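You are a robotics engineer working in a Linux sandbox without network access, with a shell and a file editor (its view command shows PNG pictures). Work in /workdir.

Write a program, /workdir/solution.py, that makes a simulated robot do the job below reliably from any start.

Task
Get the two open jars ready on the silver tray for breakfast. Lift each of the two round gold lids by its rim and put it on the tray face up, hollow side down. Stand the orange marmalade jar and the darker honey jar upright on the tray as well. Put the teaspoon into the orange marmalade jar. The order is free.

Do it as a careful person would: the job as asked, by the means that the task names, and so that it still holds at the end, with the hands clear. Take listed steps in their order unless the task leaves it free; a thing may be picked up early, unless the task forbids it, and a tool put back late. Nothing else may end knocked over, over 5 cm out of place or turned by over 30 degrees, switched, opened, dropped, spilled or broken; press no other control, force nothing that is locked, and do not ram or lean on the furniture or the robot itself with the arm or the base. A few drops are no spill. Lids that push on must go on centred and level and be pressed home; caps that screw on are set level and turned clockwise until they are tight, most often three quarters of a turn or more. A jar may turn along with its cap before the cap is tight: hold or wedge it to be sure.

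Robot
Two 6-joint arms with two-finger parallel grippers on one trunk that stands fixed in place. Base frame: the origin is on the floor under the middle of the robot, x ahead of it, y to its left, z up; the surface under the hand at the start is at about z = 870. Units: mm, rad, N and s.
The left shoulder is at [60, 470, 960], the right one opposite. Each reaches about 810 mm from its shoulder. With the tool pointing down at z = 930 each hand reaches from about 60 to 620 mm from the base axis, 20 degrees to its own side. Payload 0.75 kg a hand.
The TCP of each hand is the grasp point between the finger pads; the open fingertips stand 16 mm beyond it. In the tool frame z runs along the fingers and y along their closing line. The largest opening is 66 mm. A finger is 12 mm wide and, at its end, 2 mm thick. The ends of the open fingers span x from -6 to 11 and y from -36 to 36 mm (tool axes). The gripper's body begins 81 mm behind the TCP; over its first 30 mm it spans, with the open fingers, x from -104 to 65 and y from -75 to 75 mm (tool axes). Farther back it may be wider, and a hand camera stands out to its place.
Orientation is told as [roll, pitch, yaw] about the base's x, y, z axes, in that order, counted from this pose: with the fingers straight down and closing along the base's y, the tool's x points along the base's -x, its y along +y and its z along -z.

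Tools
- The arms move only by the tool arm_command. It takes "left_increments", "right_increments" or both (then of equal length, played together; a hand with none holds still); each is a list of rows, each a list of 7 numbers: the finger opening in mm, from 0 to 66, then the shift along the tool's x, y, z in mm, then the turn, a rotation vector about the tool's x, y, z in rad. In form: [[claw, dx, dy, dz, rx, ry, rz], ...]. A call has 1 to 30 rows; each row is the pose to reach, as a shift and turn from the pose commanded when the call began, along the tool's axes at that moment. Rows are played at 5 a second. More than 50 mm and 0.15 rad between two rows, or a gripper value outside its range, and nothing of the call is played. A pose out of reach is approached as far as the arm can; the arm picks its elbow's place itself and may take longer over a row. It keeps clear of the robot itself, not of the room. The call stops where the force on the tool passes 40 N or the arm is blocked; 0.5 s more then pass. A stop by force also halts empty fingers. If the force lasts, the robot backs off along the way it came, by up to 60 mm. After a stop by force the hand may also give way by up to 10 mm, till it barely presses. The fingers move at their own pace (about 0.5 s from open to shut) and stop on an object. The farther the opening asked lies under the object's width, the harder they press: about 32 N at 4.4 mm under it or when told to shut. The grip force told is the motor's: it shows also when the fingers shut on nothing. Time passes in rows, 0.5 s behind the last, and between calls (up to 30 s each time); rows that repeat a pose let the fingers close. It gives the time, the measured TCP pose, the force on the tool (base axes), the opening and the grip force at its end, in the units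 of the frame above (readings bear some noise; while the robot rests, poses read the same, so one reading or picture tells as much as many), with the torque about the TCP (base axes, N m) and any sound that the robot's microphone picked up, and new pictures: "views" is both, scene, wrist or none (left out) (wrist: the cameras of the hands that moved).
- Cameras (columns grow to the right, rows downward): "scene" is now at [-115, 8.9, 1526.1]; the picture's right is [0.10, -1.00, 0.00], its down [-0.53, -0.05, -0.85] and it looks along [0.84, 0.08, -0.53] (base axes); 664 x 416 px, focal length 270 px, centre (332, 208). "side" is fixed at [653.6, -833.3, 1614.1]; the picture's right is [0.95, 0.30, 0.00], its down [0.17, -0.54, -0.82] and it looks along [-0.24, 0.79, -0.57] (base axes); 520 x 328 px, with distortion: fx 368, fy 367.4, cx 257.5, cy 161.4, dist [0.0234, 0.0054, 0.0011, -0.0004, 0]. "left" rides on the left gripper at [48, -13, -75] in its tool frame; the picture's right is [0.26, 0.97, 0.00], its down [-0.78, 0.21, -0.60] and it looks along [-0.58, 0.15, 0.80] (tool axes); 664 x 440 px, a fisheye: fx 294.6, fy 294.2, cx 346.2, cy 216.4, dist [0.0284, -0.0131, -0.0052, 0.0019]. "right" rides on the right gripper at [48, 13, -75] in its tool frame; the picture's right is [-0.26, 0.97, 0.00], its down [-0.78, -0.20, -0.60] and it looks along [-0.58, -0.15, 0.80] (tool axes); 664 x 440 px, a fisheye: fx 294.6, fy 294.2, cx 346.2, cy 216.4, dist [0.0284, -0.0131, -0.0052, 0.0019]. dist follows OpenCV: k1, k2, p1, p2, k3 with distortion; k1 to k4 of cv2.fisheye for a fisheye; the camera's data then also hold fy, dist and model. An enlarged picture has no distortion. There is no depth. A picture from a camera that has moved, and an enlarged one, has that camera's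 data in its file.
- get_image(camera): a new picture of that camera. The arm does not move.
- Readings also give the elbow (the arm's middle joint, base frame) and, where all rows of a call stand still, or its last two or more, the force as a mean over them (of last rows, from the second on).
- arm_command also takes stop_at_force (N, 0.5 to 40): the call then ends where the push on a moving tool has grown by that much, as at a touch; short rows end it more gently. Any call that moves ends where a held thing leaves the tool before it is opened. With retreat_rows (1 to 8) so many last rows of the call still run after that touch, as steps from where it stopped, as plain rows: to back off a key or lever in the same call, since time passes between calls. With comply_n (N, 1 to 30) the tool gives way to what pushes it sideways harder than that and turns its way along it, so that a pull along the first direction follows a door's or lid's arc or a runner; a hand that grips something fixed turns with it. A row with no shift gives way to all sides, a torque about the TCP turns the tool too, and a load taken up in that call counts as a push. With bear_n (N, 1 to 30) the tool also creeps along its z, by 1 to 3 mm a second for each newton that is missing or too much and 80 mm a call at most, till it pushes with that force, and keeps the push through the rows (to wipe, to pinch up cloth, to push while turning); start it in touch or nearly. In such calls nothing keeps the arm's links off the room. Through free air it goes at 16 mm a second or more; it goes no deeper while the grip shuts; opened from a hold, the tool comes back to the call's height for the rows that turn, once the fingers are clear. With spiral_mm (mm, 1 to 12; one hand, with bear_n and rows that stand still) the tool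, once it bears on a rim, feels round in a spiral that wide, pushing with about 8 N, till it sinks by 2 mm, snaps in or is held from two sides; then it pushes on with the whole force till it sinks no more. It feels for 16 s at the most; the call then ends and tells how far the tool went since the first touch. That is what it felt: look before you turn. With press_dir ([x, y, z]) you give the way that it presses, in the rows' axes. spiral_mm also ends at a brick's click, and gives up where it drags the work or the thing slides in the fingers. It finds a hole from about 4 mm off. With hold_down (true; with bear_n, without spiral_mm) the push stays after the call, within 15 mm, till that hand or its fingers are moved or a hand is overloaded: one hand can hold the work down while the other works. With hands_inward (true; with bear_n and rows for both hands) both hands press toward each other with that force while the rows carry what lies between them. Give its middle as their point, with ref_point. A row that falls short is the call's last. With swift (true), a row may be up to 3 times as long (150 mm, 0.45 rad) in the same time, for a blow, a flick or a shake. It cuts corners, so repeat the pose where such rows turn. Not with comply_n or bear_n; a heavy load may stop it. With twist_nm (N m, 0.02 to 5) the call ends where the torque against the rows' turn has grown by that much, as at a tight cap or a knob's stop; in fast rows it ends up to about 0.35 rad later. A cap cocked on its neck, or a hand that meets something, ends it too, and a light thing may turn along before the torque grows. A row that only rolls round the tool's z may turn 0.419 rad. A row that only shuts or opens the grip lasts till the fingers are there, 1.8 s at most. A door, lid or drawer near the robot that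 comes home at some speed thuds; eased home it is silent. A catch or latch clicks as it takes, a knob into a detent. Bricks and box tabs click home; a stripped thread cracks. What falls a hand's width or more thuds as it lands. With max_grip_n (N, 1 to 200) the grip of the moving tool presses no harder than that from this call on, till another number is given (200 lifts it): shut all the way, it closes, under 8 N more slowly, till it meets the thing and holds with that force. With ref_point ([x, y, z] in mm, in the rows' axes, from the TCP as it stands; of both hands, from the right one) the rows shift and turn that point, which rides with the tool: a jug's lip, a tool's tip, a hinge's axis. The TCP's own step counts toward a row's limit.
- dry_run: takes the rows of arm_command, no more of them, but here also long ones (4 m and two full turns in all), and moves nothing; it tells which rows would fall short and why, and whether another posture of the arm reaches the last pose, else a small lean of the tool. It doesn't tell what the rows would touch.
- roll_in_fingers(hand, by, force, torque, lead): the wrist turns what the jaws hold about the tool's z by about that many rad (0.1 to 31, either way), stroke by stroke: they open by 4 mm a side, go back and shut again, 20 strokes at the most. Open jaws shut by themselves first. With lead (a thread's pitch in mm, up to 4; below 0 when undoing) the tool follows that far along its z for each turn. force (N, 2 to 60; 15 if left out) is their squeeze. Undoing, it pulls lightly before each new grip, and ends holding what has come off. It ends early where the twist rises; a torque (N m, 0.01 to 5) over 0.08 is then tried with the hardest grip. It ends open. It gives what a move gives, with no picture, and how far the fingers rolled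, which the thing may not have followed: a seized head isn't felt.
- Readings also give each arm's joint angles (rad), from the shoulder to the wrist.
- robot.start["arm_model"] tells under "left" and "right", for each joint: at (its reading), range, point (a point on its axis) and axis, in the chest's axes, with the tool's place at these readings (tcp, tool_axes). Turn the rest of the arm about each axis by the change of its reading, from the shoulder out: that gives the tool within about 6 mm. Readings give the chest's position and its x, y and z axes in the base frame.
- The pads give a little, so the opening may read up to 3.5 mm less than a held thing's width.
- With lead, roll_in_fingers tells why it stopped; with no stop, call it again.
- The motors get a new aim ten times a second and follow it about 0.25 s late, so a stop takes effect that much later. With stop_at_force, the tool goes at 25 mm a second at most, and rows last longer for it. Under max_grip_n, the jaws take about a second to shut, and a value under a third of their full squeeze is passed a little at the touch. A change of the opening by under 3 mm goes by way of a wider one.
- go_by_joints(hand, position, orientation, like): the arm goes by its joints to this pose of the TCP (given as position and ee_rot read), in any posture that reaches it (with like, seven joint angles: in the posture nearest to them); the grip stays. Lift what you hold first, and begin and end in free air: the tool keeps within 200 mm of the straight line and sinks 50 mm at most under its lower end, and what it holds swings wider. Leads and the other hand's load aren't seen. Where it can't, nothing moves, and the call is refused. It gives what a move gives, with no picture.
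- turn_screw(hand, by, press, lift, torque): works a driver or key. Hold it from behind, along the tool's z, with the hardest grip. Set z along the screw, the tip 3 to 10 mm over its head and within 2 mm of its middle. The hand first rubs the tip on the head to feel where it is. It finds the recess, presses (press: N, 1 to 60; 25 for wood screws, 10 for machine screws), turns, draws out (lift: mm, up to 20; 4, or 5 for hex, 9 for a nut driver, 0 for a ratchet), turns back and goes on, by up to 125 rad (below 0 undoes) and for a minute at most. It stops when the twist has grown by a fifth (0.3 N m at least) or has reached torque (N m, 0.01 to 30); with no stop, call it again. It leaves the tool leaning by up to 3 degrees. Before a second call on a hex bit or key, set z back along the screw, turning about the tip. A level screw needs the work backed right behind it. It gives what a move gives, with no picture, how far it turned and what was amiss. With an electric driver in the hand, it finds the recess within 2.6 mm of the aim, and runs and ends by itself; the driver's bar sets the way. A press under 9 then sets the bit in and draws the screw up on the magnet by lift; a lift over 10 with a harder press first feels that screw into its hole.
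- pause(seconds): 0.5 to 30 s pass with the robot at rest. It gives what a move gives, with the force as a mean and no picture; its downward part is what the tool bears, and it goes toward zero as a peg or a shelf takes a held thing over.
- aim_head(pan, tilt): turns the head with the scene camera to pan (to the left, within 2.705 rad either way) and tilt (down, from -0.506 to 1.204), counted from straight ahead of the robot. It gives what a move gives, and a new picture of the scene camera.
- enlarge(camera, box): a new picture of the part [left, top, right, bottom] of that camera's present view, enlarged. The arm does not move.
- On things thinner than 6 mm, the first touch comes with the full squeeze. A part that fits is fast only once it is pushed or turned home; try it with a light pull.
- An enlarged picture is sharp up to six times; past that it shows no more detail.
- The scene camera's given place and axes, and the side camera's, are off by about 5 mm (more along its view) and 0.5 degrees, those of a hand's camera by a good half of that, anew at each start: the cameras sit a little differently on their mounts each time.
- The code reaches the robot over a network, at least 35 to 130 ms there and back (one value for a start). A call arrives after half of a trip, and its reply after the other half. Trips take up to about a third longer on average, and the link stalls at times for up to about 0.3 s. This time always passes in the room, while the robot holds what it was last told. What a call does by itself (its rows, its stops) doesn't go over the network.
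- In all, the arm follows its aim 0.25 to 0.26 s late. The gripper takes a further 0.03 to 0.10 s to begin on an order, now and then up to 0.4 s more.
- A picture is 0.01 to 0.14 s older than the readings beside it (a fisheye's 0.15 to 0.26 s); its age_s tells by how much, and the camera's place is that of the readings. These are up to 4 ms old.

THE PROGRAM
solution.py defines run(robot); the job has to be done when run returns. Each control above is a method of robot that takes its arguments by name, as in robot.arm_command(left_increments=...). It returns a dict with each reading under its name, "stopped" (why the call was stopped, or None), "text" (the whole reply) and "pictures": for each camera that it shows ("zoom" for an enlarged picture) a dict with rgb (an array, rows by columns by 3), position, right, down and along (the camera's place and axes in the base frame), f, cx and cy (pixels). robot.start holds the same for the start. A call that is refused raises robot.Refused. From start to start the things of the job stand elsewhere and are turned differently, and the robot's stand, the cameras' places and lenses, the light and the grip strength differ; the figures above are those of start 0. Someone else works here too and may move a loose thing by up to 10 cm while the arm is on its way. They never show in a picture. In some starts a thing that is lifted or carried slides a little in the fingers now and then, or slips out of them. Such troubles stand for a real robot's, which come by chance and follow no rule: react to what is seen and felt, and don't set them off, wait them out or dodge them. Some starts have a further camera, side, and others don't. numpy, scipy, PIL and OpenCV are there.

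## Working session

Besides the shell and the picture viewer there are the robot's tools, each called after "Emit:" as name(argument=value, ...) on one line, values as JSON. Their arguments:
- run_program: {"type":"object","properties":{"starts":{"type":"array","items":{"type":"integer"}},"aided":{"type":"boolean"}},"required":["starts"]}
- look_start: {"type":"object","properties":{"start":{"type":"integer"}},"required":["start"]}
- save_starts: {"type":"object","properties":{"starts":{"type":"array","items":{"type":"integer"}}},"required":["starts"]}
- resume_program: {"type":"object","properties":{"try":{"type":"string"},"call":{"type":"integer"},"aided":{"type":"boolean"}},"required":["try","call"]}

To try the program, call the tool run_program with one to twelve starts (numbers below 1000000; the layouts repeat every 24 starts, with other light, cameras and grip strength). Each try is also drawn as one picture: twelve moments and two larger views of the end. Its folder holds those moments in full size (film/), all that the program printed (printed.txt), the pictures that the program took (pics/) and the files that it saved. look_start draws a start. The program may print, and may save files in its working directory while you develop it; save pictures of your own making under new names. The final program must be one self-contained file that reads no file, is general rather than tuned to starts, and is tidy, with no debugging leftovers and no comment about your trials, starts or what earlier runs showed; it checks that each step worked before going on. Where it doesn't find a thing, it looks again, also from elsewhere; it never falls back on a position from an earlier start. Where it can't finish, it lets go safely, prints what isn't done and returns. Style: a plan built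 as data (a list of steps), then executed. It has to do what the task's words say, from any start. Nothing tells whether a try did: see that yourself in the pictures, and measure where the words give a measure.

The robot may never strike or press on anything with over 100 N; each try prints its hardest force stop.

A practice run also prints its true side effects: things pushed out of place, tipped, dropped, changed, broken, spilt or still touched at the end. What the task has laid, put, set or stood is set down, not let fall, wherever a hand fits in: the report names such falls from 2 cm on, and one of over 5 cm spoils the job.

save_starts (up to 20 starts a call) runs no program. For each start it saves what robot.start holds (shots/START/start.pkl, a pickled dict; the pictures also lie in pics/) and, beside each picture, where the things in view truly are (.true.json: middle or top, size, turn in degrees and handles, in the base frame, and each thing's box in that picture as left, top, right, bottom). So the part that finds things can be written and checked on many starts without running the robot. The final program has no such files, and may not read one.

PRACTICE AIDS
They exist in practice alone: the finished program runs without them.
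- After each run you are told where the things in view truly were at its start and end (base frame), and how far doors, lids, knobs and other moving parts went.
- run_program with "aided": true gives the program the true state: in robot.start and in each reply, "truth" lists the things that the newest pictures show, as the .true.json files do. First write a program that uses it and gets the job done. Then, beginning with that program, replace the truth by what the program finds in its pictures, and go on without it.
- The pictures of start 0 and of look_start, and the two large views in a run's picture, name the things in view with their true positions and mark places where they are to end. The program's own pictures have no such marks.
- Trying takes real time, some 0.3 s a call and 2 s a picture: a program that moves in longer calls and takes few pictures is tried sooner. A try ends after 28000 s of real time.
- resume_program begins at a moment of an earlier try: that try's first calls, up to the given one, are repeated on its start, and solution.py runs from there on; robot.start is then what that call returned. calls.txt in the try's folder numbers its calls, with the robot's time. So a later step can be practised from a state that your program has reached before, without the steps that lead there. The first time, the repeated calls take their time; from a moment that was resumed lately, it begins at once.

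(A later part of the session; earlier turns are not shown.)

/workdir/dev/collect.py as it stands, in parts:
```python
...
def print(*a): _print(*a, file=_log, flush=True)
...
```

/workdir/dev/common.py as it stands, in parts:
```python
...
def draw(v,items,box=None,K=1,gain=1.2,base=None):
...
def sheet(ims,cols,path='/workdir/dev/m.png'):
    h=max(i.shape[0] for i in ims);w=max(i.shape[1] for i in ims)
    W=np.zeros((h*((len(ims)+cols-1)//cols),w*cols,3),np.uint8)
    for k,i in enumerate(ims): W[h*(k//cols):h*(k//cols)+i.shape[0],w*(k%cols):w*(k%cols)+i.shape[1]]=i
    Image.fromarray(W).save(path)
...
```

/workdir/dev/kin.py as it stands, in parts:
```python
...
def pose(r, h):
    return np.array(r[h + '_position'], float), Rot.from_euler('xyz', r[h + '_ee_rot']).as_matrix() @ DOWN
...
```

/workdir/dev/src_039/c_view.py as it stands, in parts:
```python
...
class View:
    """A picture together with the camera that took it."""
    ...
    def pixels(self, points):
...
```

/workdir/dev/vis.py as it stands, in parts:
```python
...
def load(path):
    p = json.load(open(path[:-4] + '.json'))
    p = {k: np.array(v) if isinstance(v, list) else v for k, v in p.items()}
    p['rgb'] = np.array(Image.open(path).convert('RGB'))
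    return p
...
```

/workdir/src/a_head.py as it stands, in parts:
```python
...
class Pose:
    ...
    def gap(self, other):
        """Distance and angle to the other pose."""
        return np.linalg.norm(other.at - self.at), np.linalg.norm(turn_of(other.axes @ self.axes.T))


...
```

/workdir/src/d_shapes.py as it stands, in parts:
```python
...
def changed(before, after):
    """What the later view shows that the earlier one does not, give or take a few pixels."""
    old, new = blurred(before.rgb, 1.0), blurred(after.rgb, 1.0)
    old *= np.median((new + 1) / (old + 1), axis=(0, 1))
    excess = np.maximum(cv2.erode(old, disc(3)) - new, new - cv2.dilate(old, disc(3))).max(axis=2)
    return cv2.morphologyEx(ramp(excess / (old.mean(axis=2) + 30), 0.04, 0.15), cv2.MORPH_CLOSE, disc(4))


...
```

```bash
cd /workdir && cat src/h_do.py; cat dev/log.py
```

```text
# ---------------------------------------------------------------- the steps

def take(hand, step, foot):
    """Closes in on a round thing by sight and grips it; returns its pose."""
    kind = KINDS[step.name]
    for station, span, within in zip(kind.approach[1:], (36, 9, 6), (14, 5, 3)):
        for _ in range(3):
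            hand.go(grasp_pose(step, foot, *station))
            foot = hand.sight(step.name, foot, span)
            if hand.pose.gap(grasp_pose(step, foot, *station))[0] < within:
                break
    hand.go(grasp_pose(step, foot), 6.0)
    LOG('at', 'grasp', hand, grasp_pose(step, foot))
    hand.relax()
    hand.grip(0.0)
    LOG('at', 'gripped', hand, grasp_pose(step, foot))
    hand.check_hold(step.name)
    return foot


def carry(hand, step, foot, spot):
    """Lifts the gripped thing from foot and brings it over the spot."""
    kind = KINDS[step.name]
    grasp = Pose(hand.pose.at, grasp_pose(step, foot).axes)
    if step.draw:
        hand.load = 0.4
        hand.go(drawn_in(step, grasp), 3.0)
        LOG('at', 'drawn', hand, drawn_in(step, grasp))
    hand.load = float(kind.glass)
    for height, stride in ((9, 2.5), (kind.lift, 8.0)):
        hand.rise(grasp.shifted(height * UP), stride)
        hand.check_hold(step.name)
    LOG('at', 'lifted', hand, lifted(step, grasp, kind.lift))
    LOG('look', hand, 'lifted')
    swing = (bearing(hand.hand, spot) - bearing(hand.hand, foot.at)) * UP
    over = lifted(step, grasp.turned(swing, foot.at).shifted(spot - foot.at + TRAY_FLOOR * UP), kind.lift - TRAY_FLOOR)
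    shoulder = SHOULDER[hand.hand]
    outward = apart(over.at, shoulder) - apart(hand.pose.at, shoulder)
    if kind.glass and overtaxed(hand.hand, drawn_in(step, grasp)) and -20 < outward < 8:
        over = hand.pose.turned(swing, shoulder)
    hand.go(over, 15.0)
    LOG('at', 'carried', hand, over)
    LOG('look', hand, 'carried')
    hand.check_hold(step.name)


def set_down(hand, height):
    """Lowers the hand till what it holds stands; that is due when the TCP is at that height."""
    down = hand.pose.shifted((height - hand.pose.at[2]) * UP)
    hand.rise(down.shifted(12 * UP), 8.0)
    hand.touch_down(down.shifted(12 * UP), 40)
    LOG('at', 'down', hand, down)
    LOG('look', hand, 'down')


def back_off(hand, opening, stations):
    """Opens the hand that far and takes it out through the stations, given as (back, up); it ends wide open."""
    hand.load = 0.0
    if hand.opening < opening:
        hand.grip(opening)
    start, ahead = hand.pose, level(heading(hand.pose.axes[:, 2]))
    for (back, up), stride in zip(stations, (8.0, 25.0, 25.0)):
        hand.go(within_reach(hand.hand, start.shifted(up * UP - back * ahead)), stride)
        hand.opening = OPEN


def move(hand, step, scene):
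    """Takes a jar or a lid to the step's spot, or puts it back if the arm is stopped on the way."""
    approach = KINDS[step.name].approach
    hand.swing(within_reach(hand.hand, grasp_pose(step, scene[step.name], *approach[0])))
    try:
        foot = take(hand, step, scene[step.name])
        grasp = hand.pose
        try:
            carry(hand, step, foot, step.spot + foot.at - scene[step.name].at)
        except Stopped:
            if hand.holds(step.name):
                hand.go(lifted(step, grasp, KINDS[step.name].lift), 8.0)
            raise
        finally:
            if hand.holds(step.name):
                set_down(hand, grasp.at[2] + TRAY_FLOOR)
    finally:
        back_off(hand, OPEN, (approach[3], approach[1], approach[0]))


def take_spoon(hand, step, spoon):
    """Pinches the spoon's handle with the fingertips on the counter; returns the tool pose at which it did."""
    for up, span in ((90, 36), (30, 9)):
        hand.go(handle_pose(step, spoon, up))
        spoon = hand.sight_spoon(spoon, span, 12 if up > 50 else 6)
    hand.opening = NARROW
    hand.go(handle_pose(step, spoon, 14), 10.0)
    hand.touch_down(handle_pose(step, spoon, 14), 40)
    grasp = Pose(hand.pose.at, handle_pose(step, spoon).axes)
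    hand.grip(0.0)
    LOG('at', 'spoon gripped', hand, handle_pose(step, spoon))
    hand.go(grasp.shifted(30 * UP), 8.0)
    LOG('look', hand, 'spoon lifted')
    hand.check_hold(SPOON)
    return grasp


def lower_spoon(hand, step, empty, jar):
    """Takes the spoon down the middle of the jar till its tip nears the floor or the fingers near the rim.

    The last look comes while the spoon is still clean: it would drip if it were taken out again.
    """
    held, mouth = hand.sight_held_spoon(empty, step.pitch), MARMALADE_SHAPE.height
    for point, height, within in ((TIP, mouth + 8, 12), (BOWL, mouth, 15), (NECK, JAR_FLOOR + (TIP - NECK)[0], 25)):
        goal = dip_pose(hand.hand, step.side, held.place(point), jar.place(height * UP))
        goal = goal.shifted(max(mouth + 17 - jar.local(goal.place(FINGERTIPS))[2], 0) * UP)
        for _ in range(2):
            with contextlib.suppress(Stopped):
                hand.go(goal, 10.0)
            LOG('at', 'dip', hand, goal)
            LOG('look', hand, 'dip')
            hand.check_hold(SPOON)
            if hand.pose.gap(goal)[0] < within:
                break
        else:
            raise Trouble("the teaspoon does not go into the jar")
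        if height > mouth:
            hand.check_marmalade_below(empty, jar)


def dip(hand, step, scene):
    """Puts the teaspoon into the marmalade. The hand first looks at the jar from where it will hold the spoon."""
    jar = scene[MARMALADE_JAR]
    for span in (36, 9):
        lookout = dip_pose(hand.hand, step.side, spoon_in_hand(step.pitch).place(TIP), jar.place(OVER_JAR * UP))
        hand.swing(lookout)
        jar = hand.sight(MARMALADE_JAR, jar, span)
    hand.grip(7.5)
    empty = hand.look()
    hand.opening = OPEN
    hand.swing(handle_pose(step, scene[SPOON], 190))
    try:
        grasp = take_spoon(hand, step, scene[SPOON])
        hand.go(within_reach(hand.hand, grasp.shifted(190 * UP)))
        hand.swing(lookout)
        try:
            lower_spoon(hand, step, empty, jar)
        except Trouble:
            if hand.holds(SPOON):
                hand.go(lookout, 10.0)
                hand.swing(within_reach(hand.hand, grasp.shifted(190 * UP)))
                hand.go(grasp.shifted(8 * UP), 15.0)
                hand.touch_down(grasp.shifted(8 * UP), 24)
            raise
    finally:
        back_off(hand, NARROW, ((0, 55), (0, 160)))
        LOG('look', hand, 'spoon left')


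# ---------------------------------------------------------------- the job

JOB = (*TO_MOVE, SPOON)
MOST_STEPS = 18


def head_view(robot, pan):
    """The middle band of the head's picture at twice the size."""
    rows, columns = robot.aim_head(pan=pan, tilt=0.76)["pictures"]["scene"]["rgb"].shape[:2]
    boxes = [[left, rows // 4, left + columns // 2, rows // 4 + rows // 2] for left in (0, columns // 2)]
    halves = [robot.enlarge(camera="scene", box=box)["pictures"]["zoom"] for box in boxes]
    return View({**halves[0], "rgb": np.hstack([half["rgb"] for half in halves])})


def views_of_counter(robot, hands):
    for pan in (0.0, 0.35, -0.35):
        yield head_view(robot, pan)
    for hand in hands.values():
        yield from hand.look_around()


def survey(robot, hands, dipped):
    """Where things are now; looks from more and more places till all are found."""
    scene = {}
    for view in views_of_counter(robot, hands):
        scene = completed(scene, search(view, dipped))
        if all(name in scene for name in (TRAY, *JOB)):
            break
        LOG('NOTE missing', [name for name in (TRAY, *JOB) if name not in scene])
    return scene


def is_done(scene, name):
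    if name == SPOON:
        return SPOON in scene and MARMALADE_JAR in scene and apart(scene[SPOON].at, scene[MARMALADE_JAR].at) < 30
    return name in scene and TRAY in scene and on_tray(scene, name)


def as_expected(scene, expected):
    return all(name in scene and name in expected and apart(scene[name].at, expected[name].at) < 20 for name in (TRAY, *JOB))


def run(robot):
    hands = {side: Hand(robot, side) for side in HANDS}
    scene, plan, failed, dipped = {}, [], [], False
    for steps_left in range(MOST_STEPS, -1, -1):
        step = None
        try:
            for hand in hands.values():
                hand.park()
            expected, scene = scene, named_like(survey(robot, hands, dipped), scene)
            LOG('scene', scene)
            to_do = [name for name in JOB if name in scene and not is_done(scene, name)]
            if not (to_do and TRAY in scene and steps_left):
                break
            if not plan or not as_expected(scene, expected):
                plan = make_plan({name: pose for name, pose in scene.items() if name != SPOON or name in to_do}, to_do, failed)
            if not plan:
                break
            step = plan.pop(0)
            LOG('step', step)
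            if not hands[step.hand].mount:
                hands[step.hand].look_around()
            if step.name == SPOON:
                dipped = True
                dip(hands[step.hand], step, scene)
            else:
                move(hands[step.hand], step, scene)
                scene[step.name] = upright(step.spot)
        except (Trouble, robot.Refused) as trouble:
            LOG('TROUBLE', trouble)
            plan, failed = [], failed + [step] * bool(step)
    missing = [name + ("" if name in scene else " (not found)") for name in JOB if not is_done(scene, name)]
    print("Not done: " + ", ".join(missing) if missing else "Lids and jars are on the tray, the teaspoon is in the marmalade.")


# ---------------------------------------------------------------- development logging
import pickle, time, traceback
from PIL import Image
np.set_printoptions(precision=1, suppress=True, linewidth=200)
_log = open('log.txt', 'w')
DEBUG, _STATE, _DATA = [], dict(truth=None, calls=0, t=0, pics=0), []
def say(*a): print('%3d %5.0f' % (_STATE['calls'], _STATE['t']), *a, file=_log, flush=True)
def _draw(v, items, name):
    im = np.clip(v.rgb * 1.2, 0, 255).astype(np.uint8)
    for pts, col in items:
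        for u in v.pixels(pts):
            if np.all(np.abs(u) < 5000): cv2.circle(im, (int(u[0] * 16), int(u[1] * 16)), 10, col, -1, cv2.LINE_AA, 4)
    cv2.putText(im, '%d %s' % (_STATE['calls'], name), (8, 22), 0, .7, (255, 255, 0), 2)
    Image.fromarray(im).save('v%03d.jpg' % _STATE['calls'], quality=88)
def _truth(name, near):
    key = {'first lid': 'lid', 'second lid': 'lid', 'marmalade jar': 'orange marmalade jar', 'tray': 'baking tray'}.get(name, name)
    c = [t for t in _STATE['truth'] or [] if t['name'] == key]
    return min(c, key=lambda t: apart(np.array(t['centre']), near)) if c else None
def _tell(name, near):
    t = _truth(name, near)
    return 'true %s foot %s tilt %s yaw %s' % (t['centre'][:2], t['foot_top_z'], t['tilt'], t['yaw']) if t else ''
def LOG(what, *a):
    if what == 'sight':
        name, view, found, cover, hand, expected = a
        say(' sight', name, 'sup %.2f vis %.2f cov %.2f' % (found.support, found.visible, cover), 'at', found.pose.at, 'moved', found.pose.at - expected.at,
            'tilt', np.degrees(found.pose.axes[:2, 2] @ about_z(bearing(hand.hand, found.pose.at))[:2, :2]), 'mount %.2f' % hand.mount_support, _tell(name, found.pose.at))
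        if KINDS[name].glass: pickle.dump(dict(name=name, rgb=cv2.imencode('.png', view.rgb.astype(np.uint8))[1], cam=(view.focal, view.middle, view.dist), view=(view.pose.at, view.pose.axes), tool=(hand.pose.at, hand.pose.axes), expected=(expected.at, expected.axes), found=(found.pose.at, found.pose.axes), support=found.support), open('s%03d.pkl' % _STATE['calls'], 'wb'))
        _draw(view, [(KINDS[name].shape.outline(found.pose, view.pose.at)[0], (0, 255, 0))], name)
    elif what == 'spoon':
        view, pose, score, hand, expected = a
        say(' spoon', '%.2f' % score, pose.at, 'moved', pose.at - expected.at, 'yaw %.1f' % np.degrees(heading(pose.axes[:, 0])), _tell(SPOON, pose.at))
        _draw(view, [(pose.place(SPOON_PATTERN[0][SPOON_PATTERN[1] < 0]), (0, 255, 0))], 'spoon')
    elif what == 'pair':
        empty, view, hand, held, score = a
        pickle.dump(dict(a=empty.rgb.astype(np.uint8), b=view.rgb.astype(np.uint8), cam=(view.focal, view.middle, view.dist), pa=(empty.pose.at, empty.pose.axes), pb=(view.pose.at, view.pose.axes), tool=(hand.pose.at, hand.pose.axes), hand=hand.hand, truth=dict(_STATE.get('all', {}))), open('p%03d.pkl' % _STATE['calls'], 'wb'))
        _draw(view, [(hand.pose.times(held).place(SPOON_PATTERN[0][SPOON_PATTERN[1] < 0]), (0, 255, 0))], 'pair'); say('  pair %.2f tilt %.0f' % (score, np.degrees(np.arcsin(-hand.pose.times(held).axes[2, 0]))), held.place(HANDLE), _tell(SPOON, hand.pose.at))
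    elif what == 'below':
        view, surface, share, area = a
        say('  below %.2f area %d' % (share, area)); _draw(view, [(surface, (0, 255, 0))], 'below %.2f' % share)
    elif what == 'at':
        tag, hand, goal = a
        if 'gripped' in tag: _STATE['gripped'] = True
        say(' ', tag, 'err', (hand.pose.at - goal.at) @ about_z(bearing(hand.hand, goal.at)), 'deg', np.degrees(turn_of(hand.pose.axes @ goal.axes.T) @ about_z(bearing(hand.hand, goal.at))),
            'w %.1f' % hand.width, 'F', np.array(_STATE['reply'][hand.hand + '_contact_force']) @ about_z(bearing(hand.hand, goal.at)), 'q', hand.joints.round(2).tolist())
    elif what == 'look':
        hand, tag = a
        if LOOKS or tag == 'spoon left': _draw(hand.look(), [], tag)
        name = _STATE['step'].name
        say('  look', tag, _tell(name, hand.pose.at))
    elif what == 'scene':
        sc = a[0]; out = []
        for n, p in sc.items():
            t = _truth(n, p.at); out.append('%s %s%s' % (n[:3], p.at[:2].round(), '%s' % (p.at - t['centre'])[:2].round() if t else ''))
        say('scene', *out, *DEBUG); DEBUG.clear()
    elif what == 'step':
        s = _STATE['step'] = a[0]; _STATE['gripped'] = False
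        say('STEP', s.name, s.hand, round(np.degrees(s.pitch)), s.skew, s.draw, s.spot)
    else:
        say(what, *a)
def _note_truth(truth):
    _STATE['truth'] = truth; T = _STATE.setdefault('all', {})
    for t in truth:
        if 'size' not in t: continue
        n = t['name']
        if n == 'lid': n = 'lid%d' % (t['size'][0] > 60.5)
        mine = _STATE.get('step') and {'first lid': 'lid', 'second lid': 'lid', MARMALADE_JAR: 'orange marmalade jar'}.get(_STATE['step'].name, _STATE['step'].name) == t['name'] and _STATE.get('gripped')
        if n in T and not mine and (np.linalg.norm(np.subtract(T[n]['centre'], t['centre'])) > 4 or abs(T[n]['tilt'] - t['tilt']) > 4):
            say('MOVED', n, T[n]['centre'], '->', t['centre'], 'yaw', T[n]['yaw'], '->', t['yaw'], 'tilt', t['tilt'])
        T[n] = t
class _Spy:
    def __init__(self, robot): self._robot, self.start, self.Refused = robot, robot.start, robot.Refused
    def __getattr__(self, name):
        def call(**k):
            r = getattr(self._robot, name)(**k)
            _STATE['reply'] = r; _STATE['calls'] += 1; _STATE['t'] = r.get('t', _STATE['t'])
            if r.get('truth'): _note_truth(r['truth'])
            if r.get('stopped'): say('STOPPED', r['stopped'])
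            for line in r['text'].split('\n'):
                if 'sound' in line or 'heard' in line: say('SOUND', line)
            return r
        return call
_play = Arm.play
_joints = open('joints.txt', 'w')
def _logged_play(self, aims, **options):
    try: _play(self, aims, **options)
    finally:
        f = lambda v: ' '.join('%5d' % round(x * 1000) for x in v)
        print(_STATE['calls'], self.hand[0], 'n%2d' % len(aims), 'q', f(self.joints), '| lag', f(self.joints - joints_for(self.hand, aims[-1])), '| z %.1f' % self.pose.at[2], 'F', np.array(_STATE['reply'][self.hand + '_contact_force']) @ about_z(self.joints[0]), file=_joints, flush=True)
Arm.play = _logged_play
_head_view = head_view
def head_view(robot, pan):
    view = _head_view(robot, pan)
    Image.fromarray(view.rgb.astype(np.uint8)).save('h%03d.png' % _STATE['calls'])
    pickle.dump(dict(at=view.pose.at, axes=view.pose.axes, f=view.focal, c=view.middle, truth=dict(_STATE.get('all', {}))), open('h%03d.pkl' % _STATE['calls'], 'wb'))
    return view
_run = run
LOOKS = False
def run(robot):
    if robot.start.get('truth'): _note_truth(robot.start['truth'])
    spy = _Spy(robot)
    if 'left' not in robot.start.get('pictures', {}):
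        spy.start = {**robot.start, 'pictures': {h: robot.get_image(camera=h)['pictures'][h] for h in HANDS}}
        _init = Arm.__init__
        def init(self, *a):
            _init(self, *a); self.aim = resting(self.hand, 0.5)
        Arm.__init__ = init
    try: _run(spy)
    except Exception: say(traceback.format_exc()); print(traceback.format_exc()[-300:])
```

```bash
cd /workdir && ls; ls runs 2>/dev/null | tail -20; cat dev/sum.py; cat dev/sh2.py; cat dev/ev22.py; cat dev/ev24.py; cat dev/common.py
```

```text
dev
pics
runs
shots
solution.py
src
start0
039_start70
039_start71
040_start69
041_start69
042_start66
043_start67
044_start66
045_start72
045_start73
045_start74
045_start75
045_start76
045_start77
045_start78
045_start79
045_start80
045_start81
045_start82
045_start83
046_start76
import sys,glob,re
for r in sorted(glob.glob('/workdir/runs/'+sys.argv[1]+'*'),key=lambda r:int(r.split('start')[1])):
    L=open(r+'/log.txt').read().split('\n')
    steps=[l.split('STEP ')[1].split() for l in L if 'STEP' in l]
    print(r.split('/')[-1],'t',L[-2].split()[1] if L[-2].strip() else '?',' '.join(s[0][:3]+(s[2][0] if s[0]!='teaspoon' else s[1][0]).upper() for s in steps))
    for l in L:
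        if re.search('TROUBLE|STOPPED|SOUND|Error|MOVED|NOTE',l): print('    ',l[:int(sys.argv[2]) if len(sys.argv)>2 else 150])
import sys,glob
from PIL import Image
cols=int(sys.argv[1]); K=float(sys.argv[2]); fs=[]
for a in sys.argv[3:]:
    r,s,calls=a.split(':')
    fs+=['/workdir/runs/%s_start%s/v%03d.jpg'%(r,s,int(c)) for c in calls.split(',')]
w,h=int(664*K),int(440*K)
W=Image.new('RGB',(w*cols,h*((len(fs)+cols-1)//cols)))
for k,f in enumerate(fs): W.paste(Image.open(f).resize((w,h),Image.LANCZOS),(w*(k%cols),h*(k//cols)))
W.save('/workdir/dev/m.png')
import sys; part=int(sys.argv[1]); sys.argv=['x']
exec(open('/workdir/dev/ev15.py').read()); cv2.setNumThreads(1)
def heads():
    for f in sorted(glob.glob('/workdir/runs/03[389]_*/h*.pkl')):
        P=pickle.load(open(f,'rb')); a=P['axes']
        yield f.split('/')[-2]+':'+f[-7:-4],View(dict(rgb=np.array(Image.open(f[:-3]+'png')),f=P['f'][0],cx=P['c'][0],cy=P['c'][1],right=a[:,0],down=a[:,1],along=a[:,2],position=P['at'])),list(P['truth'].values())
def cand(view, colours, kind):
    core = kind.shape.core
    tint = blurred(kind.colour(colours) * view.usable + 0.7 * kind.cover * (1 - view.usable), 0.8)
    places = grid((AHEAD, WORK_HALF[0], 8), (LEFT, WORK_HALF[1], 8))
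    pose0, cover = match(view, tint, (core, np.full(len(core), 1 / len(core))), [upright(WORK_MIDDLE)], places)
    if cover < kind.cover: return None
    mask, toward = outline_mask(view, colours, kind, pose0.at), level(heading(pose0.at - view.pose.at))
    shifts = grid((toward, 12 + 0.45 * kind.shape.height, 3), (np.cross(UP, toward), 24, 3))
    pose = seek(view, mask, kind.shape.outline, pose0, shifts, 1.5)[0]
    found = fit(view, mask, kind.shape.outline, pose, pose, pose.at, [8, 8, 0, 0, 0, 0], 4, 1.0 * kind.glass)
    return cover, found, pose0
out=[]
for k,(tag,v,T) in enumerate(itertools.chain(heads(),load_views())):
    if k%2!=part: continue
    colours=balanced(v,WORK_MIDDLE); view=copy.copy(v)
    for name,kind in KINDS.items():
        for again in range(2 if kind.glass else 1):
            c=cand(view,colours,kind)
            if not c: break
            cover,found,p0=c
            if kind is not CUP:
                tr=[np.array(t['centre']) for t in T if t['name']==TN[name]]
                e=min([apart(t,found.pose.at) for t in tr]+[999]); e0=min([apart(t,p0.at) for t in tr]+[999])
                out.append((tag,name,again,float(cover),found.support,found.visible,float(e),float(e0),v.model))
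            if kind is CUP or (found.visible>.5 and found.support>.5): view.usable = view.usable * (1 - silhouette(view, kind.shape.outline(found.pose, view.pose.at)[0], 8))
            else: break
pickle.dump(out,open('/workdir/dev/round%d.pkl'%part,'wb'))
import sys; args=sys.argv[1:]
exec(open('/workdir/dev/common.py').read())
import re as _re
def pairs():
    for f in sorted(glob.glob('/workdir/runs/0[34]*/p*.pkl'),key=lambda f:(f.split('/')[-2][:3],int(f.split('start')[1].split('/')[0]))):
        P=pickle.load(open(f,'rb')); tag=f.split('/')[-2]
        if tag.startswith('040'): continue
        def V(rgb,p): return View(dict(rgb=rgb,f=P['cam'][0][0],fy=P['cam'][0][1],cx=P['cam'][1][0],cy=P['cam'][1][1],model='fisheye',dist=P['cam'][2],right=[1,0,0],down=[0,1,0],along=[0,0,1],position=[0,0,0]),Pose(*p))
        L=open(os.path.dirname(f)+'/log.txt').read().split('\n'); c=int(f[-7:-4])
        st=[l for l in L if 'STEP teaspoon' in l and int(l.split()[0])<c][-1].split()
        grip=-51. if '(-51.0' in open(os.path.dirname(f)+'/solution.py').read() else -43.
        yield tag,V(P['a'],P['pa']),V(P['b'],P['pb']),Pose(*P['tool']),np.radians(float(st[5])),grip,P['truth'].get('teaspoon')
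def in_hand(pivot,grip):
    axes = FINGERS_DOWN @ about_y(pivot); return Pose(FINGERTIPS - axes @ [grip,0,0], axes)
def profile(view,mask,tool,pitch,grip,pattern=SPOON_PATTERN):
    out=[]
    for droop in np.radians(np.arange(-12, 30, 1.5)):
        held = in_hand(pitch + droop,grip)
        poses = [tool.times(held.turned(angle * UP, FINGERTIPS)) for angle in np.arange(-0.06, 0.07, 0.03)]
        shifts = grid((poses[2].axes[:, 0], 15, 3), (tool.axes[:, 1], 2, 1))
        pose, score = match(view, mask, pattern, poses, shifts); out.append((score,np.degrees(droop),pose))
    return out
if __name__=='__main__':
  ims=[]
  for tag,a,b,tool,pitch,grip,t in pairs():
    mask = blurred((2 * changed(a, b) - 1) * past_fingers(a), 1.0)
    o=profile(b,mask,tool,pitch,grip); s,d,p=max(o,key=lambda r:r[0]-0.15*abs(np.radians(r[1])))
    if not args: print(tag,'%.2f droop %.1f'%(s,d),'at 0..4.5: %.2f'%max(r[0] for r in o if -1<r[1]<5),'far %.2f'%max(r[0] for r in o if r[1]>12),end=' | ' if len(ims)%2==0 else '\n'); ims.append(0)
    elif any(tag.endswith(x) for x in args):
        box=(230,90,200,300); it=[(p.place(SPOON_PATTERN[0][SPOON_PATTERN[1]<0]),(0,255,0))]
        ims+=[draw(a,[],box,1.25,1),draw(b,[],box,1.25,1),draw(b,it,box,1.25,base=(mask+1)/2)]
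  if args: sheet(ims,6)
import sys,pickle,glob,os,time
DEBUG=[]
for f in sorted(glob.glob('/workdir/src/[a-z]_*.py')): exec(compile(open(f).read(),f,'exec'))
from PIL import Image
np.set_printoptions(precision=1,suppress=True,linewidth=200)
def draw(v,items,box=None,K=1,gain=1.2,base=None):
    im=np.clip(v.rgb*gain,0,255).astype(np.uint8) if base is None else np.repeat((base*200).astype(np.uint8)[...,None],3,2)
    im=cv2.resize(im,None,fx=K,fy=K,interpolation=cv2.INTER_CUBIC)
    for pts,col in items:
        for u in (v.pixels(pts)+.5)*K-.5:
            if np.all(np.abs(u)<5000): cv2.circle(im,(int(u[0]*16),int(u[1]*16)),12,col,-1,cv2.LINE_AA,4)
    if box is not None:
        im=np.pad(im,((600,600),(600,600),(0,0)))[600+int(box[1]*K):600+int(box[1]*K)+int(box[3]*K),600+int(box[0]*K):600+int(box[0]*K)+int(box[2]*K)]
    return im
def sheet(ims,cols,path='/workdir/dev/m.png'):
    h=max(i.shape[0] for i in ims);w=max(i.shape[1] for i in ims)
    W=np.zeros((h*((len(ims)+cols-1)//cols),w*cols,3),np.uint8)
    for k,i in enumerate(ims): W[h*(k//cols):h*(k//cols)+i.shape[0],w*(k%cols):w*(k%cols)+i.shape[1]]=i
    Image.fromarray(W).save(path)
def calib(pic,pose,width=66):
    v=View(pic); v.pose=pose.holding(v.pose); I=upright([0,0,0]); F=finger_mask(v); o=finger_outline(width)
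    p,sc=seek(v,F,o,I,grid(([1,0,0],10,1),([0,1,0],10,1),([0,0,1],9,3)),2)
    f=fit(v,F,o,p,I,v.pose.at,[3,3,3,.005,.005,.005],5)
    return f.pose.holding(v.pose),f
```

```bash
cd /workdir && grep -n -A40 "STEP teaspoon" runs/045_start73/log.txt | cut -c1-230 | head -70; ls runs/045_start73 | tr '\n' ' '
```

```text
59:126   223 STEP teaspoon left 0 0.0 0.0 None
60-129   234  sight marmalade jar sup 0.67 vis 1.00 cov 0.12 at [571.   31.  876.8] moved [4.4 3.1 6.8] tilt [-0.3 -2. ] mount 1.00 true [565.0, 26.0] foot [874.0, 977.0] tilt 0 yaw -172.0
61-129   234 TROUBLE the left hand does not see the marmalade jar where it was
62-135   246 scene hon [613. -96.][0. 0.] tea [318.  22.][-8.  2.] tra [552.  16.][-8.  2.] mar [567.  28.][2. 2.] sec [497. 128.][-1.  3.] fir [532. -67.][-2.  1.] cup [849.  62.] 0.98 /0.65/1.0 0.58 /0.70/1.0 0.66 /0.81/1.0 0.96
63:135   246 STEP teaspoon left 0 0.0 0.0 None
64-138   258  sight marmalade jar sup 0.67 vis 1.00 cov 0.10 at [570.6  30.  877. ] moved [3.9 2.1 7. ] tilt [-0.6 -1.2] mount 1.00 true [565.0, 26.0] foot [874.0, 977.0] tilt 0 yaw -172.0
65-138   258 TROUBLE the left hand does not see the marmalade jar where it was
66-144   269 scene hon [614. -96.][1. 0.] tea [318.  22.][-8.  2.] tra [552.  16.][-8.  2.] mar [567.  28.][2. 2.] sec [497. 128.][-1.  3.] fir [532. -67.][-2.  1.] cup [849.  62.] 0.98 /0.65/1.0 0.58 /0.70/1.0 0.66 /0.81/1.0 0.96
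67:144   269 STEP teaspoon left 8 0.0 0.0 None
68-147   281  sight marmalade jar sup 0.95 vis 1.00 cov 0.05 at [573.8  32.5 877. ] moved [7.2 4.6 7. ] tilt [-1.4 -4.2] mount 1.00 true [565.0, 26.0] foot [874.0, 977.0] tilt 0 yaw -172.0
69-149   282  sight marmalade jar sup 0.93 vis 1.00 cov 0.06 at [574.4  32.7 877. ] moved [0.6 0.2 0. ] tilt [-1.7 -4.6] mount 1.00 true [565.0, 26.0] foot [874.0, 977.0] tilt 0 yaw -172.0
70-155   296  spoon 0.71 [328.5  21.5 866. ] moved [11. -1. -4.] yaw -56.0 true [325.0, 20.0] foot [870.0, 884.0] tilt 0 yaw -54.0
71-157   299  spoon 0.76 [327.5  20.5 866. ] moved [-1. -1.  0.] yaw -56.9 true [325.0, 20.0] foot [870.0, 884.0] tilt 0 yaw -54.0
72-163   307   touch [  0.1  -4.3  -7.9 -10.6 -10.6 -10.5]
73-165   310 MOVED teaspoon [325.0, 20.0, 877.0] -> [326.0, 21.0, 877.0] yaw -54.0 -> -55.0 tilt 5
74-165   310   spoon gripped err [-0.2  0.3  3.7] deg [-0.3 -0.4  0.1] w 8.2 F [ 4.1 -0.8  0.1] q [-1.04, 0.4, 1.61, -0.0, 0.98, -0.05]
75-166   312   look spoon lifted true [326.0, 20.0] foot [899.0, 916.0] tilt 5 yaw -55.0
76-170   324   pair 0.62 tilt 78 [ 3.  1. 16.] true [565.0, 10.0] foot [1014.0, 1157.0] tilt 84 yaw 80.0
77-171   326   dip err [ 0.4 -0.6  0.4] deg [ 0.2 -0.  -0. ] w 8.2 F [ 2.9 -2.   6. ] q [-0.74, 0.49, 1.22, -0.0, 0.1, -2.97]
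78-171   326   look dip true [575.0, 9.0] foot [988.0, 1131.0] tilt 85 yaw 77.0
79-172   326   below 0.99 area 1265
80-173   328   dip err [-0.1 -0.8  1. ] deg [-0.  -0.2 -0. ] w 8.2 F [2.8 0.2 5.8] q [-0.74, 0.49, 1.33, -0.0, -0.01, -2.97]
81-173   328   look dip true [573.0, 16.0] foot [955.0, 1097.0] tilt 85 yaw 78.0
82-174   331   dip err [0.6 1.4 0.2] deg [-0.1  0.1  0.1] w 8.2 F [2.2 1.  4.9] q [-0.72, 0.57, 1.44, 0.0, -0.2, -2.97]
83-174   331   look dip true [578.0, 24.0] foot [884.0, 1027.0] tilt 84 yaw 81.0
84-178   338   look spoon left true [579.0, 20.0] foot [874.0, 1016.0] tilt 79 yaw 86.0
85-184   350 NOTE missing ['teaspoon']
86-187   354 NOTE missing ['teaspoon']
87-190   358 NOTE missing ['teaspoon']
88-198   372 NOTE missing ['teaspoon']
89-198   372 NOTE missing ['teaspoon']
90-198   372 NOTE missing ['teaspoon']
91-206   390 NOTE missing ['teaspoon']
92-206   390 NOTE missing ['teaspoon']
93-206   390 NOTE missing ['teaspoon']
94-206   390 scene hon [614. -96.][1. 0.] tra [550.  16.][-10.   2.] mar [541.  27.][-24.   1.] sec [497. 128.][-1.  3.] fir [532. -67.][-2.  1.] cup [849.  62.] 0.98 /0.65/1.0 0.61 /0.58/1.0 0.66 /0.81/1.0 0.96 /1.00/0.9 0.85 /1.
calls.txt film film.png h007.pkl h007.png h036.pkl h036.png h068.pkl h068.png h097.pkl h097.png h126.pkl h126.png h135.pkl h135.png h144.pkl h144.png h184.pkl h184.png h187.pkl h187.png h190.pkl h190.png joints.txt log.txt p170.pkl pics printed.txt s039.pkl s041.pkl s043.pkl s045.pkl s100.pkl s102.pkl s104.pkl s129.pkl s138.pkl s147.pkl s149.pkl solution.py v010.jpg v012.jpg v014.jpg v039.jpg v041.jpg v043.jpg v045.jpg v071.jpg v073.jpg v075.jpg v100.jpg v102.jpg v104.jpg v129.jpg v138.jpg v147.jpg v149.jpg v155.jpg v157.jpg v170.jpg v172.jpg v178.jpg 
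```

```bash
cd /workdir && python dev/sh2.py 2 1 045:73:129,138 && echo ok
```

```text
ok
```

View /workdir/dev/m.png

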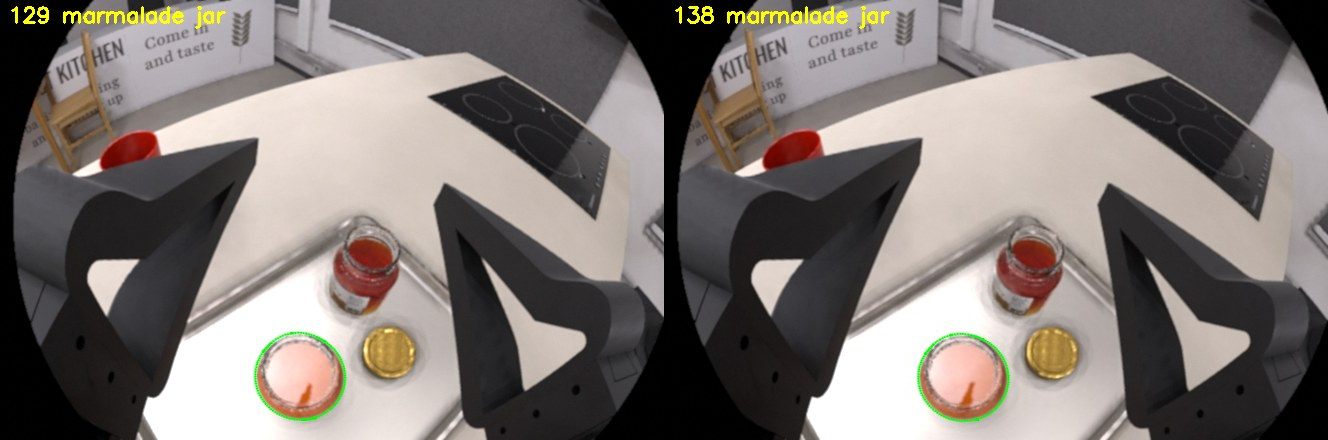

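```bash
cd /workdir && cat > dev/ev25.py <<'EOF'
import sys; args=sys.argv[1:]
exec(open('/workdir/dev/common.py').read()); cv2.setNumThreads(1)
def head(f):
    P=pickle.load(open(f,'rb')); a=P['axes']
    return View(dict(rgb=np.array(Image.open(f[:-3]+'png')),f=P['f'][0],cx=P['c'][0],cy=P['c'][1],right=a[:,0],down=a[:,1],along=a[:,2],position=P['at'])),P['truth']
def dip_pairs():
    for r in sorted(glob.glob('/workdir/runs/0[3-9]*_start*'),key=lambda f:(f.split('/')[-1][:3],int(f.split('start')[1]))):
        if not os.path.exists(r+'/log.txt'): continue
        L=open(r+'/log.txt').read().split('\n')
        hs=sorted(glob.glob(r+'/h*.pkl')); ns=[int(h[-7:-4]) for h in hs]
        for l in L:
            if 'STEP teaspoon' in l:
                c=int(l.split()[0]); before=[h for h,n in zip(hs,ns) if n<=c]; after=[h for h,n in zip(hs,ns) if n>c]
                if not before or not after: continue
                b=head(after[0])
                a=[x for x in map(head,before[-3:]) if x[0].pose.gap(b[0].pose)[1]<0.1]
                if a: yield r.split('/')[-1]+':%d'%c,a[-1],b
if __name__=='__main__':
    ims=[]
    for tag,(a,Ta),(b,Tb) in dip_pairs():
        if not any(x in tag for x in args): continue
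        print(tag,a.pose.gap(b.pose),Tb['teaspoon']['centre'],Tb['teaspoon']['tilt'])
        u=b.pixels(np.array(Tb['teaspoon']['centre'],float)); box=(u[0]-90,u[1]-70,360,280)
        ims+=[draw(a,[],box,2,1),draw(b,[],box,2,1),draw(b,[],box,2,base=changed(a,b))]
    sheet(ims,3)
EOF
python dev/ev25.py 046_start76 045_start82 045_start73:144 045_start77
```

```text
045_start73:144 (np.float64(0.0), np.float64(0.0)) [579.0, 20.0, 945.0] 79
045_start77:128 (np.float64(0.0), np.float64(0.0)) [257.0, -70.0, 851.0] 47
045_start82:145 (np.float64(0.0), np.float64(0.0)) [571.0, 162.0, 881.0] 13
046_start76:3 (np.float64(0.0), np.float64(0.0)) [405.0, 118.0, 885.0] 21
```

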